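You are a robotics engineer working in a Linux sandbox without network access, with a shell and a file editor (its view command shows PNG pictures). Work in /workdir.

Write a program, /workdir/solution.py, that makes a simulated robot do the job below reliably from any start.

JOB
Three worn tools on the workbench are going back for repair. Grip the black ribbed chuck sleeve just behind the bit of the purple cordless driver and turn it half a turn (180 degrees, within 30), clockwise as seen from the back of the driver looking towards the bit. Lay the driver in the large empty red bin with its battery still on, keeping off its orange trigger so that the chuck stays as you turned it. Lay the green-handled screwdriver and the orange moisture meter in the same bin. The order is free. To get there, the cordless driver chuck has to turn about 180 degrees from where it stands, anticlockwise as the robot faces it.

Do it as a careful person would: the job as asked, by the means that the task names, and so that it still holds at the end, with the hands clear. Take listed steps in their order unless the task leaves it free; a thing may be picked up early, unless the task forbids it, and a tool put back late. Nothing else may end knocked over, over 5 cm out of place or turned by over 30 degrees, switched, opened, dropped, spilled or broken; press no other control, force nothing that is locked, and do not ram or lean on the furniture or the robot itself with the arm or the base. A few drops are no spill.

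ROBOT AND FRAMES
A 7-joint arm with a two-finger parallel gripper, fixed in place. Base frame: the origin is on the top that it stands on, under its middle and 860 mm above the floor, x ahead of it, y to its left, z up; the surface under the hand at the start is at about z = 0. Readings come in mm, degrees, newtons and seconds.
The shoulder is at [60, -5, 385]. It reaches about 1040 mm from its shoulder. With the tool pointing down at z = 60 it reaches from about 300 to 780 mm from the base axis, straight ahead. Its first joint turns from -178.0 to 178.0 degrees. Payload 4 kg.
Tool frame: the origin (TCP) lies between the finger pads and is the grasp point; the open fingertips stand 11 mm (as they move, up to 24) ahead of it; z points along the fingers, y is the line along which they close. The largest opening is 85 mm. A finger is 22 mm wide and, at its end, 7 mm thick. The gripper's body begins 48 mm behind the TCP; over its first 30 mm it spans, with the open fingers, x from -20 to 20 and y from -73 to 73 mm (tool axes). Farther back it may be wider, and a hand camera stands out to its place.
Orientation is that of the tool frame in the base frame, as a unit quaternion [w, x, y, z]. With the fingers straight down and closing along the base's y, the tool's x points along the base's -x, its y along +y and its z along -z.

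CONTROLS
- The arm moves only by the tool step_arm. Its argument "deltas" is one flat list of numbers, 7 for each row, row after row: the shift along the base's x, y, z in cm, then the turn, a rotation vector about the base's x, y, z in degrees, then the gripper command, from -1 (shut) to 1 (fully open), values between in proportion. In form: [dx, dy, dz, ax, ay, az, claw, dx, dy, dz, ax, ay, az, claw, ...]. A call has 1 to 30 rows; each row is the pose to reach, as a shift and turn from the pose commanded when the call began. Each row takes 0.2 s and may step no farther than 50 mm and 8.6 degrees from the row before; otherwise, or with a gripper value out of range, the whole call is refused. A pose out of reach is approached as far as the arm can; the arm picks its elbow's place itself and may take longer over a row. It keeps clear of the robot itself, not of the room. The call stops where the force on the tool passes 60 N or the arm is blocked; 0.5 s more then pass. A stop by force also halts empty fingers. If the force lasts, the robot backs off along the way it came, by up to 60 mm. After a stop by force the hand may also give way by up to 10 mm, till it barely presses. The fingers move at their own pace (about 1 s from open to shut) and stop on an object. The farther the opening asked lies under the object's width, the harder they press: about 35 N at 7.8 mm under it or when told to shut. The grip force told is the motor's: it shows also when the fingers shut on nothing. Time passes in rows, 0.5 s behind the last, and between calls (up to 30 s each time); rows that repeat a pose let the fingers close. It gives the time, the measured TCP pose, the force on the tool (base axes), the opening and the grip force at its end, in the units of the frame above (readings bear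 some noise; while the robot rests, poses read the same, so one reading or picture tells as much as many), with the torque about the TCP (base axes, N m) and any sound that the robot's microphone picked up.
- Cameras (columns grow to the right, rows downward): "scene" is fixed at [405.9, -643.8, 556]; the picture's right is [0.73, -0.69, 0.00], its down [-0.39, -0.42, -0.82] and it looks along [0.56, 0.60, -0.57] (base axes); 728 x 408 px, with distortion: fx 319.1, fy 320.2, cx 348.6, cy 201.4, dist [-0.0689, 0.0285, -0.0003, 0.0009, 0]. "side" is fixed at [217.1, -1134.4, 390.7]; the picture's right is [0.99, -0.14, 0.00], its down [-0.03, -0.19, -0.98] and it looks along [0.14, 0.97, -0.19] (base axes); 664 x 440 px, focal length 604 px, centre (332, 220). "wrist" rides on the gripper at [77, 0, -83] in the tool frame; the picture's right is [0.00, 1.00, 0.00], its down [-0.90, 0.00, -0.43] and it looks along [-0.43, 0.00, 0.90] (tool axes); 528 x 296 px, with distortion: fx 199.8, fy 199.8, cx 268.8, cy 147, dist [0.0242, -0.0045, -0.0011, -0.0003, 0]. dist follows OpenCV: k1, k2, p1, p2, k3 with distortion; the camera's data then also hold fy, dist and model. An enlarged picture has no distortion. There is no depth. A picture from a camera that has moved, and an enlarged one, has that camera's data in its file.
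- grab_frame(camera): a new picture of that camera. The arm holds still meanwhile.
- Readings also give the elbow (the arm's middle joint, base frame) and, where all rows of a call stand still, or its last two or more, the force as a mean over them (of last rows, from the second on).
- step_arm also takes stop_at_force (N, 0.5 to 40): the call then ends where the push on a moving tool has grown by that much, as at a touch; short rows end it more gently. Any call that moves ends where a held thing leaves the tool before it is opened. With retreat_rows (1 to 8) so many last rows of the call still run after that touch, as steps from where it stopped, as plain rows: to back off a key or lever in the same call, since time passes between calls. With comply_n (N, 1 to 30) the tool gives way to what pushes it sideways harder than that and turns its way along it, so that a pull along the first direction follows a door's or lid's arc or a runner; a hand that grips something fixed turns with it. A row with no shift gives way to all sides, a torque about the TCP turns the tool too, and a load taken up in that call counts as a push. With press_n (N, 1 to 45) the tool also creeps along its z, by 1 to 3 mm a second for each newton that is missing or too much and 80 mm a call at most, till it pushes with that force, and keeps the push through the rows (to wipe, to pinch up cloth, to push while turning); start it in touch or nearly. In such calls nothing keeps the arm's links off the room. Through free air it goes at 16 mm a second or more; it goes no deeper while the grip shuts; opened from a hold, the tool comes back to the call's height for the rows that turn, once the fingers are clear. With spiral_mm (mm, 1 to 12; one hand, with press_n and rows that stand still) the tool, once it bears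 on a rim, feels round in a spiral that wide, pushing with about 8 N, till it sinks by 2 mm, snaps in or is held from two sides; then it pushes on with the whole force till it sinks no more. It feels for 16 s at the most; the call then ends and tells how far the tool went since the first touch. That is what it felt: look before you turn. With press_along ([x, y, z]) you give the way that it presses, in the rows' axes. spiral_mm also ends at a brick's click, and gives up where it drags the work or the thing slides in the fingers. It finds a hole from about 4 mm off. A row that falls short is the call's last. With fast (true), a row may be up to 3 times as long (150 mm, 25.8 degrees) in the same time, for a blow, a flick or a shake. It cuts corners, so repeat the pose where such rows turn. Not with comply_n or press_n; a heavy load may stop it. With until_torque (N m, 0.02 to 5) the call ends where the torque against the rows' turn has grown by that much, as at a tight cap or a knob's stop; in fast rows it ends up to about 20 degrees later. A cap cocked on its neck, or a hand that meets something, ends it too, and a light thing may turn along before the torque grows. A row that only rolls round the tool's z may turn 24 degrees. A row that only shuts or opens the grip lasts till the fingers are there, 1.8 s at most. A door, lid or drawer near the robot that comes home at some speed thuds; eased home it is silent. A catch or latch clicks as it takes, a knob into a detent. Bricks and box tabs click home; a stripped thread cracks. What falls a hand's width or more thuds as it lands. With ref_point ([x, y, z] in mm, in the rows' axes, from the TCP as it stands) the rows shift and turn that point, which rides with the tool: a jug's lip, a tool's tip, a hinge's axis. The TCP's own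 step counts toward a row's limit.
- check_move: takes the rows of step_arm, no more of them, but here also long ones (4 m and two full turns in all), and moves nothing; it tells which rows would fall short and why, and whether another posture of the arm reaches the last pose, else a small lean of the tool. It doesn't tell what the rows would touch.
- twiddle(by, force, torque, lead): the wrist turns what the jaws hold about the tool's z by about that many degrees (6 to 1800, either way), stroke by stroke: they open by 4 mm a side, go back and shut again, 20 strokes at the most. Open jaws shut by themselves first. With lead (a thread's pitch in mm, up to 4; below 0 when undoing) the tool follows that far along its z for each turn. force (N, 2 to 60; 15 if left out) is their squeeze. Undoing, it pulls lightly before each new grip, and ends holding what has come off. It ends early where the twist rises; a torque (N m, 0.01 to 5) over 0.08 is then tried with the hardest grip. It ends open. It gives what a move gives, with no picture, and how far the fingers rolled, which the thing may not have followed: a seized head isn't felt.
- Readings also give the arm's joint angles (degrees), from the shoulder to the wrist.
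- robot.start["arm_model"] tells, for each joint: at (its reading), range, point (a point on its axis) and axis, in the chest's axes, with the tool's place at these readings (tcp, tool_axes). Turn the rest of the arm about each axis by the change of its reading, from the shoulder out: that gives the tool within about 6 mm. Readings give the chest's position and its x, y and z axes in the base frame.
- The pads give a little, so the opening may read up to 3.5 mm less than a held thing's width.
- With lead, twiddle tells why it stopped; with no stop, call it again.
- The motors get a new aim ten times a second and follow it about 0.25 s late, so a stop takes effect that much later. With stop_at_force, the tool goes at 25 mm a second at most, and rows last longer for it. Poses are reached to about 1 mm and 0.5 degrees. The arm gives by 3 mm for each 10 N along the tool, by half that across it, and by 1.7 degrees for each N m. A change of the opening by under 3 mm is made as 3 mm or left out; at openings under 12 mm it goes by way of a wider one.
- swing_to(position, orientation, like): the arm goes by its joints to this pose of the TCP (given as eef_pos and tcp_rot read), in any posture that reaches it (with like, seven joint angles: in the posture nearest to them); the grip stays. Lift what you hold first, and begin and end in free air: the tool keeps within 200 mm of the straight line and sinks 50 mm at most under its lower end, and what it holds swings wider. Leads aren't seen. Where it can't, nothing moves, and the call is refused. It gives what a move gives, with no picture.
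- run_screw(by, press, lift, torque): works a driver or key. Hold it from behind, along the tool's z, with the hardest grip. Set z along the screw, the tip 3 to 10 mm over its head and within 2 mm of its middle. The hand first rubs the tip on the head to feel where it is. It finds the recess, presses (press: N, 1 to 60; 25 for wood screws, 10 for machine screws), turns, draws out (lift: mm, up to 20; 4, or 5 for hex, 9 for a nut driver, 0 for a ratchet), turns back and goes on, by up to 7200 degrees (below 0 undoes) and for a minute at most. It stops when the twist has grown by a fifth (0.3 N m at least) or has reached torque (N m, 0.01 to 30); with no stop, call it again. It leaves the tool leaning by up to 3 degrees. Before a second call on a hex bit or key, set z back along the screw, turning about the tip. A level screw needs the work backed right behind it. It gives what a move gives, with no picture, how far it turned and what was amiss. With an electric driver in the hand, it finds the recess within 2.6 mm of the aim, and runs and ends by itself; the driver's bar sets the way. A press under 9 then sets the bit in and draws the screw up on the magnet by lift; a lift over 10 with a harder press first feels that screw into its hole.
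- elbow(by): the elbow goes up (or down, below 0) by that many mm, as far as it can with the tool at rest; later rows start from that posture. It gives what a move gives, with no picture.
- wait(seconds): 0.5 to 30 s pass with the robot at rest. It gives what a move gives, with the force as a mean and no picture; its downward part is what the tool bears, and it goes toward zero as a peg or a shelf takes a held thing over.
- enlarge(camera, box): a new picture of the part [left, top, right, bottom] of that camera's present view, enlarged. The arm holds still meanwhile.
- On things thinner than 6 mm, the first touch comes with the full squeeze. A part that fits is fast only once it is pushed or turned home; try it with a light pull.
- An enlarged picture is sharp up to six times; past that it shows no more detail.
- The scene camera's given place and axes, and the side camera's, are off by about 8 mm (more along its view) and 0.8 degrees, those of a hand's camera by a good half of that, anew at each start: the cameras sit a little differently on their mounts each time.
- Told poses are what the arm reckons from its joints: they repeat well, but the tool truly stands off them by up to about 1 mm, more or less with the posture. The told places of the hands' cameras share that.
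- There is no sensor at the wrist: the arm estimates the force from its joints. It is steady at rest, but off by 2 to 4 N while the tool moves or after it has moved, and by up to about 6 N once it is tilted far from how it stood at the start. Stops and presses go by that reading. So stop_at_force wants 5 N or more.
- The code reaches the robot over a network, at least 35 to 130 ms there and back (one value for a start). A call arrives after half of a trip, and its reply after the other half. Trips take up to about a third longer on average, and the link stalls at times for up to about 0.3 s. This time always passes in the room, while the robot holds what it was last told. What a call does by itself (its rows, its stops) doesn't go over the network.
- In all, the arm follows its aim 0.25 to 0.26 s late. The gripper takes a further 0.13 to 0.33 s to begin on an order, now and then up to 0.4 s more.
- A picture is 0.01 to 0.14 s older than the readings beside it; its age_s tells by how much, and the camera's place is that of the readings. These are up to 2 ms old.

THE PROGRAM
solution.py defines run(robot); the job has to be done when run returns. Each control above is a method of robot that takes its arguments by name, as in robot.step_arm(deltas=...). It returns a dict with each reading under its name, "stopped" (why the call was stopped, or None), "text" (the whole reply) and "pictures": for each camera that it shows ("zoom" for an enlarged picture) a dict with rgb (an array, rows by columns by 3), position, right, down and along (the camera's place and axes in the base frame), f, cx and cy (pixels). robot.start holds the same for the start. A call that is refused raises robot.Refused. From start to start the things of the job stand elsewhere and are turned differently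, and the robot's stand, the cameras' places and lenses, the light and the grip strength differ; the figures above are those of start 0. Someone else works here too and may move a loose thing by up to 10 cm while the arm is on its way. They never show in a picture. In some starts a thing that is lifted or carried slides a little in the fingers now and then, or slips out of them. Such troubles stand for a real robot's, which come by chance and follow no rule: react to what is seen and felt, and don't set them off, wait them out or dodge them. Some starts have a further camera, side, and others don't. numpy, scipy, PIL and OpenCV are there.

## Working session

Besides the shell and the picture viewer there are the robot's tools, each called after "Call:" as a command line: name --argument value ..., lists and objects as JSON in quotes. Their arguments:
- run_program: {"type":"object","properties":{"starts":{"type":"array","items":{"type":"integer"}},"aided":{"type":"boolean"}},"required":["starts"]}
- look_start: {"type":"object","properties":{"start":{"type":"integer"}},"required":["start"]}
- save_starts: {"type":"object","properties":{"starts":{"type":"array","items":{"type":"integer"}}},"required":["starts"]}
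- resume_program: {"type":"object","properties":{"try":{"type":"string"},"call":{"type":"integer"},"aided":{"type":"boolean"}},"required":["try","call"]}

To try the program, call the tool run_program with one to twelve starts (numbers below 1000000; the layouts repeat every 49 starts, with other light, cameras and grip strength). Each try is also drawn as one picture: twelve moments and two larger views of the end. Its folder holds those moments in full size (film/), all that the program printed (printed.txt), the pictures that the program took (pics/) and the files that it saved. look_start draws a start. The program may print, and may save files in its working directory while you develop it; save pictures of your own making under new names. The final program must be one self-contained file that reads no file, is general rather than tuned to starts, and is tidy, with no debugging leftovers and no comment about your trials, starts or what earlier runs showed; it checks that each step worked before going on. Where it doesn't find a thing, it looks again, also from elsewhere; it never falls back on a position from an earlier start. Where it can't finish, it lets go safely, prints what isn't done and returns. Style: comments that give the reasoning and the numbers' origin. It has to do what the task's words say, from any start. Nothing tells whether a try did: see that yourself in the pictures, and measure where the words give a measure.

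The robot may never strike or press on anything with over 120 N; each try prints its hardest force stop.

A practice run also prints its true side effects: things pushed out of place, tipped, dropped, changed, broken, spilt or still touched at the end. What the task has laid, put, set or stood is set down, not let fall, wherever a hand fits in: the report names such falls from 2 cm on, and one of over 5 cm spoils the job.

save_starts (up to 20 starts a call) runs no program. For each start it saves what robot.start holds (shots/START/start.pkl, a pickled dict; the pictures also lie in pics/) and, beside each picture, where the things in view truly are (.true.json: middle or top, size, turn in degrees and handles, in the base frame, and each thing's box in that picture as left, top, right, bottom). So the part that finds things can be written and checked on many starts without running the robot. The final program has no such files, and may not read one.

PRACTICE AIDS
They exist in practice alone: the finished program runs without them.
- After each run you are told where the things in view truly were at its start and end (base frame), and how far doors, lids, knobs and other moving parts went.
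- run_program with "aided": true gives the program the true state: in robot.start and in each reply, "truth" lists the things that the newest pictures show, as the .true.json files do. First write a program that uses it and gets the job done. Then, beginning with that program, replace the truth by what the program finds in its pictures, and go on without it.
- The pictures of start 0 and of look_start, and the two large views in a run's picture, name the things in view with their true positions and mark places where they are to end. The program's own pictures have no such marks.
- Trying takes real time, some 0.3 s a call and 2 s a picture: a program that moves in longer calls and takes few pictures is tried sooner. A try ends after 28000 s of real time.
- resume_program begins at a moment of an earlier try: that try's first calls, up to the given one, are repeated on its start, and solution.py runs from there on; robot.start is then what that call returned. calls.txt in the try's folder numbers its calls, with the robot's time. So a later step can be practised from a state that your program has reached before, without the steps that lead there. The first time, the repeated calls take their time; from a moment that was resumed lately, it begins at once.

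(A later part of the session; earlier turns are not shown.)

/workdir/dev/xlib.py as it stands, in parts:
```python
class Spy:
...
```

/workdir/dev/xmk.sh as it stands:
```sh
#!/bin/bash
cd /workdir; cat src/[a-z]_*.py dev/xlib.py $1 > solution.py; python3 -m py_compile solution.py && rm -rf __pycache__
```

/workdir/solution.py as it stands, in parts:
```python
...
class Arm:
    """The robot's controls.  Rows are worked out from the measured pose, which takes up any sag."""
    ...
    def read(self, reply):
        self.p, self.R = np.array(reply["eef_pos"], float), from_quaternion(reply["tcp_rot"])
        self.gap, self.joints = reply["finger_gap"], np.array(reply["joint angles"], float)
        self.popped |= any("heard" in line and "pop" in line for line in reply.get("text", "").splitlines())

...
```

```bash
cd /workdir && cmp solution.py dev/final_038.py && cat > dev/x5.py <<'EOF'
def run(robot):
    S = Spy(robot); arm = Arm(S); arm.opening = 0
    print(robot.start['text'][:600].replace('\n', ' | '))
    d = np.array([-103., 96, 0]); d /= np.linalg.norm(d); p0, R0 = arm.p.copy(), arm.R
    rows = [p0 + DZ * Z * k / 7 for k in range(1, 8)] + [p0 + DZ * Z + STEP * k * d for k in range(1, int(LEN / STEP))]
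    at = p0
    for first in range(0, len(rows), 30):
        b = rows[first:first + 30]
        r = S.step_arm(deltas=np.ravel([[*((p - at) / 10), 0, 0, 0, -1] for p in b]).tolist(), stop_at_force=25); at = b[-1]; arm.read(r)
        F = np.array(r['wrist_force'])
        print('way %.1f z %.1f F along %.1f z %.1f' % ((arm.p - p0) @ d, arm.p[2], F @ d, F[2]), 'M', r['moment'], 'gap', r['finger_gap'], 'POP' * S.pop)
        if S.pop: break
EOF
x(){ (cat dev/x5.py; echo "$1") > /tmp/xx.py; dev/xmk.sh /tmp/xx.py; }; x "DZ,STEP,LEN=-2,0.3,140"
```

```text
(no output)
```

Call:
resume_program --try "038_start44" --call 170 --aided true

```text
start 44: the program ran to its end; ended at 479 s after 16 calls; force stops 0; side effects: bin bad parts was pushed out of place; driver chuck is still touched; picture: runs/039_start44/film.png
truly, at the start (base frame, mm): cordless driver chuck middle [400.0, -587.0, 34.0], turned to -0.0 degrees (shut 0.0, open 360.0); cross screwdriver middle [9.0, -219.0, 15.0], turned 37.0 degrees; bad parts bin top [-17.0, -848.0, 4.0], turned -178.0 degrees; cordless driver middle [468.0, -685.0, 34.0], turned 90.0 degrees; moisture meter middle [1.0, -505.0, 14.0], turned -59.0 degrees; moisture meter power switch middle [-34.0, -526.0, 44.0], turned to -0.0 degrees (shut 0.0, open 50.0); pine block middle [170.0, -240.0, 19.0], turned -89.0 degrees; treated block middle [280.0, -240.0, 19.0], turned -89.0 degrees; parts bin middle [-17.0, -848.0, 35.0], turned -178.0 degrees
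truly, at the end (base frame, mm): cordless driver chuck middle [302.0, -494.0, 34.0], turned to -0.4 degrees (shut 0.0, open 360.0); cross screwdriver middle [34.0, -652.0, 19.0], turned 55.0 degrees; bad parts bin top [-45.0, -597.0, 4.0], turned -179.0 degrees; cordless driver middle [370.0, -592.0, 34.0], turned 90.0 degrees; moisture meter middle [17.0, -579.0, 18.0], turned 134.0 degrees; cordless driver trigger middle [352.0, -567.0, 34.0], slid to -0.0 (shut 0.0, open 8.0); cordless driver direction switch middle [257.0, -597.0, 40.0], turned to 0.0 degrees (shut 0.0, open 50.0); battery pack middle [492.0, -596.0, 34.0], turned 90.0 degrees; treated block middle [280.0, -240.0, 19.0], turned -89.0 degrees; moisture meter power switch middle [46.0, -550.0, 48.0], turned to -0.0 degrees (shut 0.0, open 50.0); battery pack middle [500.0, -320.0, 84.0], turned -90.0 degrees; pine block middle [170.0, -240.0, 19.0], turned -89.0 degrees; box of wood screws middle [630.0, -520.0, 30.0], turned -92.0 degrees; battery charger cord middle [647.0, -407.0, 55.0]; parts bin middle [-45.0, -597.0, 35.0], turned -179.0 degrees; first nail middle [275.0, -880.0, 102.0], slid to 0.0 (shut 0.0, open 25.0)
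truly, parts that move: cordless driver chuck turns from 0 (shut) to 360 (open) degrees: -0 at the start, -0.6 to -0 on the way, -0.4 at the end; moisture meter power switch turns from 0 (shut) to 50 (open) degrees: -0 at the start, -0 to -0 on the way, -0 at the end; black screw slides from 0 (shut) to 25 (open) mm: 0 at the start, 0 to 0 on the way, 0 at the end; brass screw slides from 0 (shut) to 25 (open) mm: 0 at the start, 0 to 0 on the way, 0 at the end; first nail slides from 0 (shut) to 25 (open) mm: 0 at the start, 0 to 0 on the way, 0 at the end; zinc screw slides from 0 (shut) to 25 (open) mm: 0 at the start, 0 to 0 on the way, 0 at the end; second nail slides from 0 (shut) to 25 (open) mm: 0 at the start, 0 to 0 on the way, 0 at the end; cordless driver direction switch turns from 0 (shut) to 50 (open) degrees: 0 at the start, 0 to 0 on the way, 0 at the end
time: 375.2 | eef_pos: [400.6, -587.5, 42.3] | tcp_rot: [-0.002, 0.708, -0.707, -0.001] | wrist_force: [-2.2, 1.9, 1.9] | mean force: [-1.33, 1.4, 0.86] | moment: [0.03, 0.07, 0.02] | finger_gap: 37.6 | grasp_force: 31.0 | joint angles: [-57.3, 73.8, 8.6, 44.9, -9.6, 62.1, -25.6] | elbow: [274.2, -343.1, 500.9] | joints allow a turn about the tool's z of: [160.0, -220.0] | chest position: [-0.1, 0.0, 384.8] | chest axes: [[1.0, 0.0, 0.0], [0.0, 1.0, 0.0], [0.0, 0.0, 1.0]]
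way 3.8 z 42.1 F along -4.2 z 0.0 M [0.07, -0.24, 0.01] gap 37.9 
way 11.6 z 42.1 F along -3.2 z 1.3 M [-0.29, -0.15, 0.14] gap 37.9 
way 20.1 z 42.2 F along -5.4 z 1.6 M [-0.11, 0.03, 0.21] gap 37.9 
way 30.6 z 42.2 F along -3.8 z -0.3 M [-0.07, -0.14, 0.32] gap 37.6 
way 39.3 z 41.9 F along -3.3 z 0.1 M [0.04, -0.19, 0.31] gap 37.6 
way 47.5 z 42.1 F along -4.4 z 1.6 M [-0.29, -0.17, 0.22] gap 37.6 
way 56.5 z 42.1 F along -4.6 z 0.9 M [0.01, -0.15, 0.08] gap 37.6 
way 65.8 z 41.7 F along -3.7 z 2.3 M [-0.27, -0.33, 0.08] gap 37.6 
way 74.6 z 42.1 F along -3.9 z 0.4 M [0.07, -0.28, 0.18] gap 37.6 
way 83.5 z 41.9 F along -4.5 z 1.1 M [-0.04, -0.11, 0.13] gap 37.6 
way 93.0 z 41.9 F along -4.9 z 1.0 M [0.14, 0.0, 0.3] gap 37.6 
way 101.8 z 41.7 F along -4.7 z 0.3 M [0.02, -0.2, 0.24] gap 37.6 
way 111.1 z 42.1 F along -4.9 z 0.3 M [0.26, -0.02, 0.18] gap 37.6 
way 119.7 z 41.7 F along -5.3 z 0.2 M [0.41, -0.03, 0.18] gap 37.6 
way 128.7 z 41.9 F along -3.6 z 1.2 M [0.11, -0.33, 0.22] gap 37.6 
way 135.6 z 42.0 F along -3.6 z -0.7 M [0.1, -0.3, 0.12] gap 37.6
```

```bash
cd /workdir && cp dev/final_038.py solution.py && cmp solution.py dev/final_038.py && md5sum solution.py && wc -l solution.py && ls && ls runs 2>/dev/null | tail -20
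```

```text
577a3fa91e3a1c061380d20097a7dc43  solution.py
2045 solution.py
dev
pics
runs
shots
solution.py
src
start0
035_start662
035_start723
035_start774
035_start837
035_start910
036_start250
037_start250
038_start271828
038_start31415
038_start40
038_start41
038_start42
038_start43
038_start44
038_start45
038_start46
038_start47
038_start48
038_start602214
039_start44
```

```bash
cd /workdir && ls runs/038_start45 runs/038_start31415 && grep -n -i -E "truth|aided|open\(|pickle|start ?[0-9]+|trial|earlier run|debug|imwrite|\.save\(" solution.py | head -20; sed -n 1,60p solution.py; python3 -m py_compile solution.py && echo compiled; for s in 40 41 42 43 44 45 46 47 48 31415 271828 602214; do echo "== $s"; tail -n 6 runs/038_start$s/printed.txt; done
```

```text
runs/038_start31415:
calls.txt
film
film.png
pics
printed.txt
solution.py

runs/038_start45:
calls.txt
film
film.png
pics
printed.txt
solution.py
416:            trial = nudged(pose, move * step, *about)
417:            score = agreement(views, name, trial)
419:                pose, best, improved = trial, score, True
478:    pose = max(poses, key=lambda trial: agreement(showing, name, trial))
"""Turn the cordless driver's chuck half a turn, and lay three worn tools in the red bin.

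1. Survey.  The wrist camera finds the bin and the tools by fitting coloured models of them to its
   pictures.  The same pictures give the light, the camera's true mount, and a height map of all
   else on the bench, which every later move keeps clear of.
2. The driver weighs 16 N, which the shoulder cannot hold far out.  If the bin stands too far for
   that, it is pulled nearer by a wall, and pushed back when it is full.
3. The screwdriver and the meter are laid in their slots, leaving one side of the bin free.
4. The driver lies on its side, so its weight holds it while the hand grips the sleeve from above
   and rolls about the chuck's axis, in strokes of up to 60 degrees.
5. The driver is lifted by its handle, below the trigger, and set down in the bin.

Before each grip the thing is looked at afresh, while it is held the finger gap has to be its
width, and afterwards a look from above checks where it has ended.
"""

import collections
import contextlib
import copy
import functools
import itertools

import cv2
import numpy as np
from scipy import ndimage
from scipy.optimize import least_squares
from scipy.spatial import ConvexHull
from scipy.spatial.transform import Rotation

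# Lengths are in mm, angles in degrees, forces in N.  A "pose" of a thing is (x, y, yaw) in the base
# frame, followed by (height, pitch, roll) where it need not lie flat on the bench.  A pose of the
# tool is a TCP position p and a rotation matrix R.
X, Y, Z = np.eye(3)


class Trouble(Exception):
    """A step did not work out; the message says what was seen or felt."""


# ------------------------------------------------------------------------------------------
# Geometry
# ------------------------------------------------------------------------------------------

def turn(axis, degrees):
    """Rotation matrix about a unit axis."""
    x, y, z = axis
    k = np.array([[0, -z, y], [z, 0, -x], [-y, x, 0]])
    a = np.radians(degrees)
    return np.eye(3) + np.sin(a) * k + (1 - np.cos(a)) * k @ k


def rotvec(R):
    return Rotation.from_matrix(R).as_rotvec(degrees=True)


def from_rotvec(v):
    return Rotation.from_rotvec(v, degrees=True).as_matrix()


def from_quaternion(q):
compiled
== 40
Done: the chuck is turned and the three tools lie in the bin.
== 41
Looking again: the arm stopped at [311. -33.  93.]: stopped in row 5: the held thing left the tool; the commanded pose is now the measured one.
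Done: the chuck is turned and the three tools lie in the bin.
== 42
Done: the chuck is turned and the three tools lie in the bin.
== 43
Looking again: the arm stopped at [307.  31.  52.]: stopped in row 4: the held thing left the tool; the commanded pose is now the measured one.
Done: the chuck is turned and the three tools lie in the bin.
== 44
Looking again: the arm stopped at [ 142. -514.   51.]: stopped in row 15: the held thing left the tool; the commanded pose is now the measured one.
Looking again: the meter does not show under the hand as it should.
Giving up: the battery was heard coming off the driver.
Not done: the driver is not laid in the bin; the chuck is turned by -0 of 180 degrees; the battery is off.
== 45
Looking again: the screwdriver does not show under the hand as it should.
Done: the chuck is turned and the three tools lie in the bin.
== 46
Done: the chuck is turned and the three tools lie in the bin.
== 47
Done: the chuck is turned and the three tools lie in the bin.
== 48
Looking again: the arm stopped at [368. 114.  53.]: stopped in row 4: the held thing left the tool; the commanded pose is now the measured one.
Done: the chuck is turned and the three tools lie in the bin.
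== 31415
Looking again: the arm stopped at [473.  66. 111.]: stopped in row 7: the held thing left the tool; the commanded pose is now the measured one.
Looking again: the arm stopped at [600.  38. 139.]: stopped in row 13: the held thing left the tool; the commanded pose is now the measured one.
Done: the chuck is turned and the three tools lie in the bin.
== 271828
Done: the chuck is turned and the three tools lie in the bin.
== 602214
Looking again: the arm stopped at [428. -31.  61.]: stopped in row 17: the held thing left the tool; the commanded pose is now the measured one.
Done: the chuck is turned and the three tools lie in the bin.
```

View /workdir/runs/038_start31415/film.png

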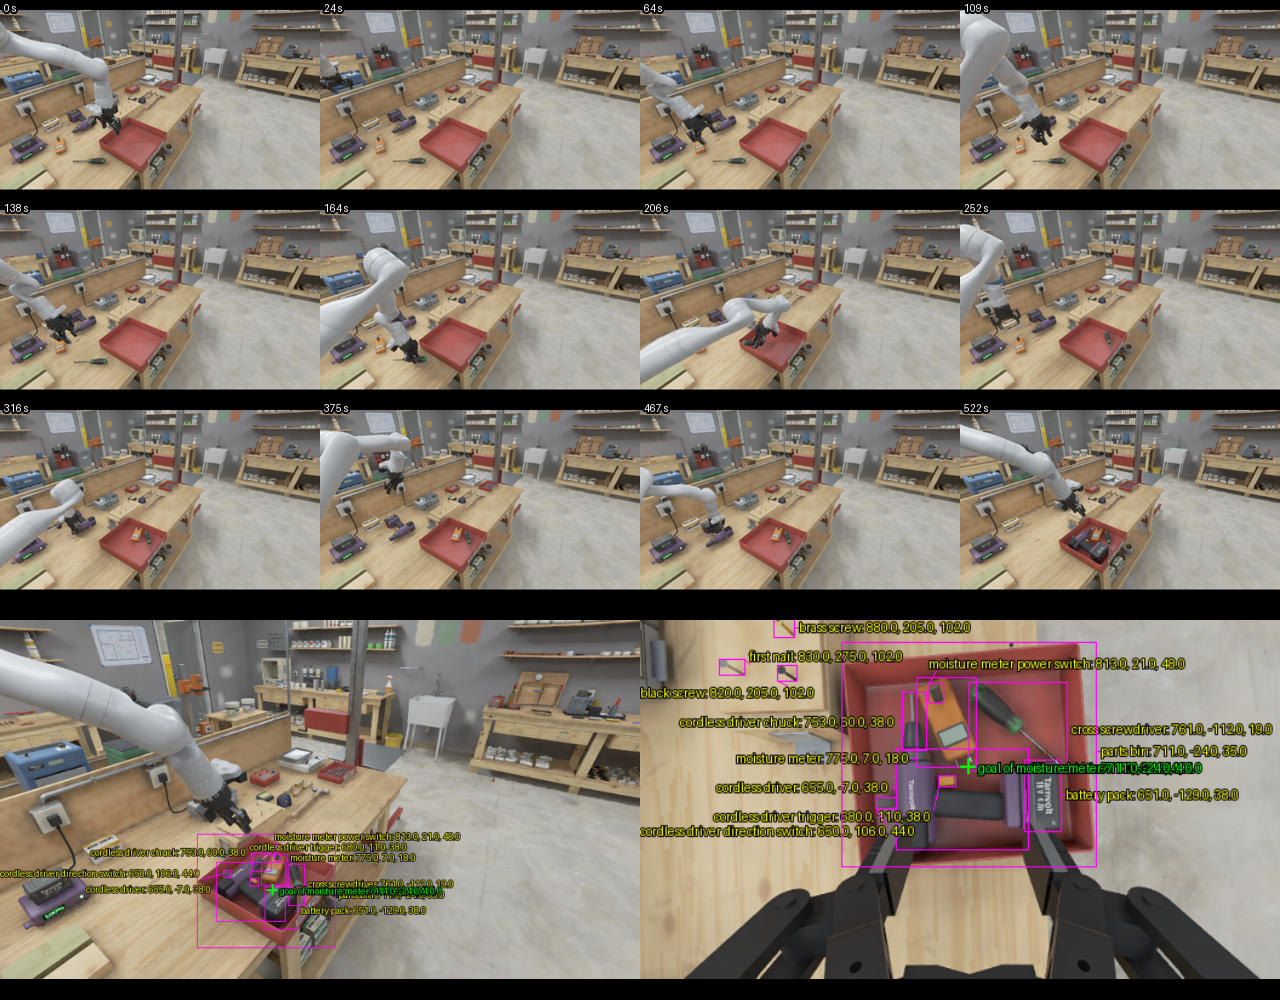

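View /workdir/runs/038_start48/film.png

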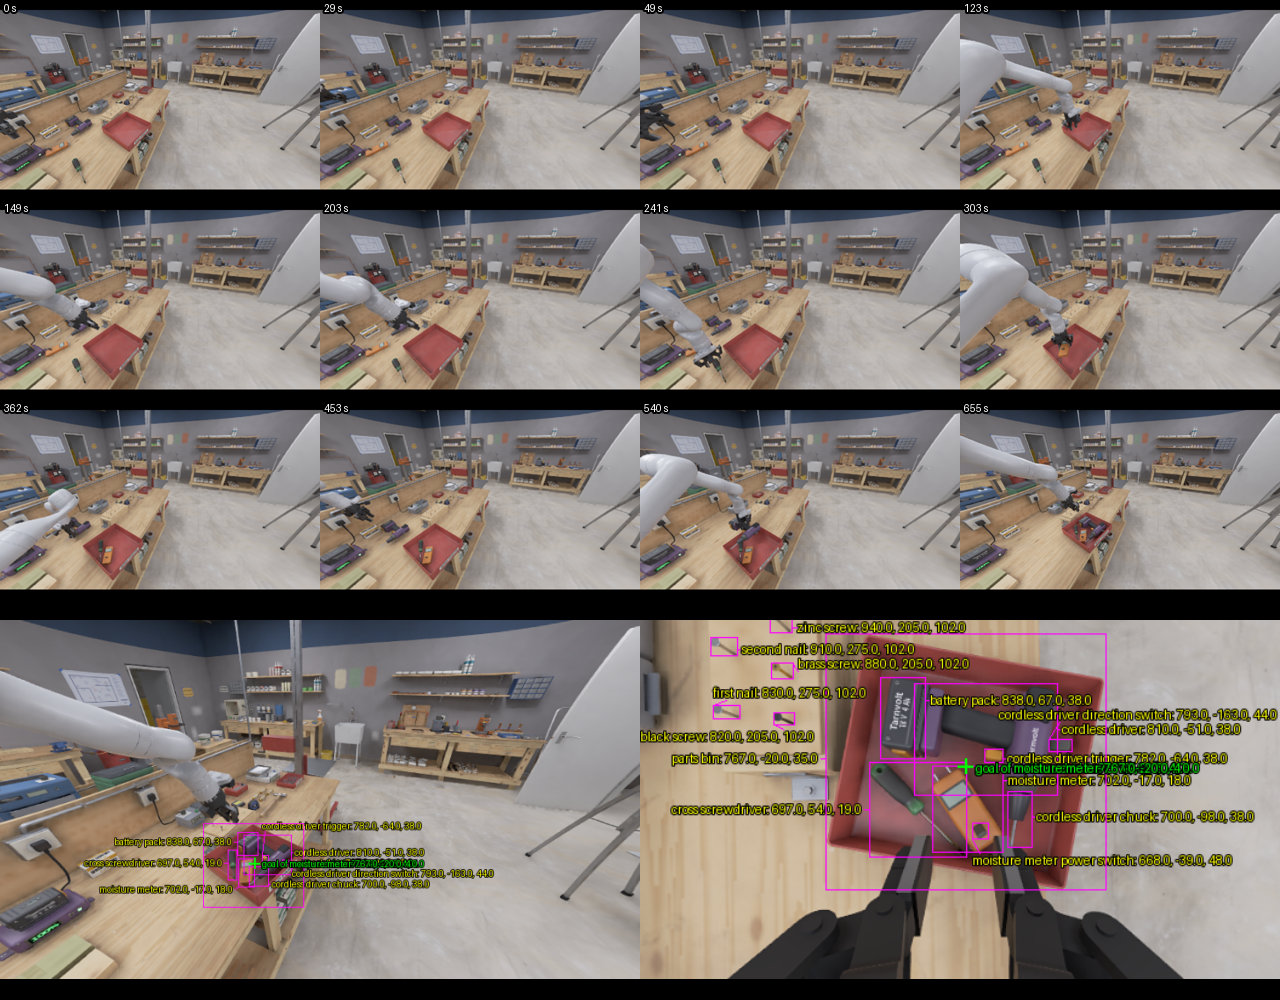

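```bash
cd /workdir && md5sum solution.py runs/038_start*/solution.py | awk '{print $1}' | sort | uniq -c; rm -rf __pycache__; ls -l solution.py
```

```text
     13 577a3fa91e3a1c061380d20097a7dc43
-rw-r--r-- 1 agent agent 101384 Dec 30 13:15 solution.py
```

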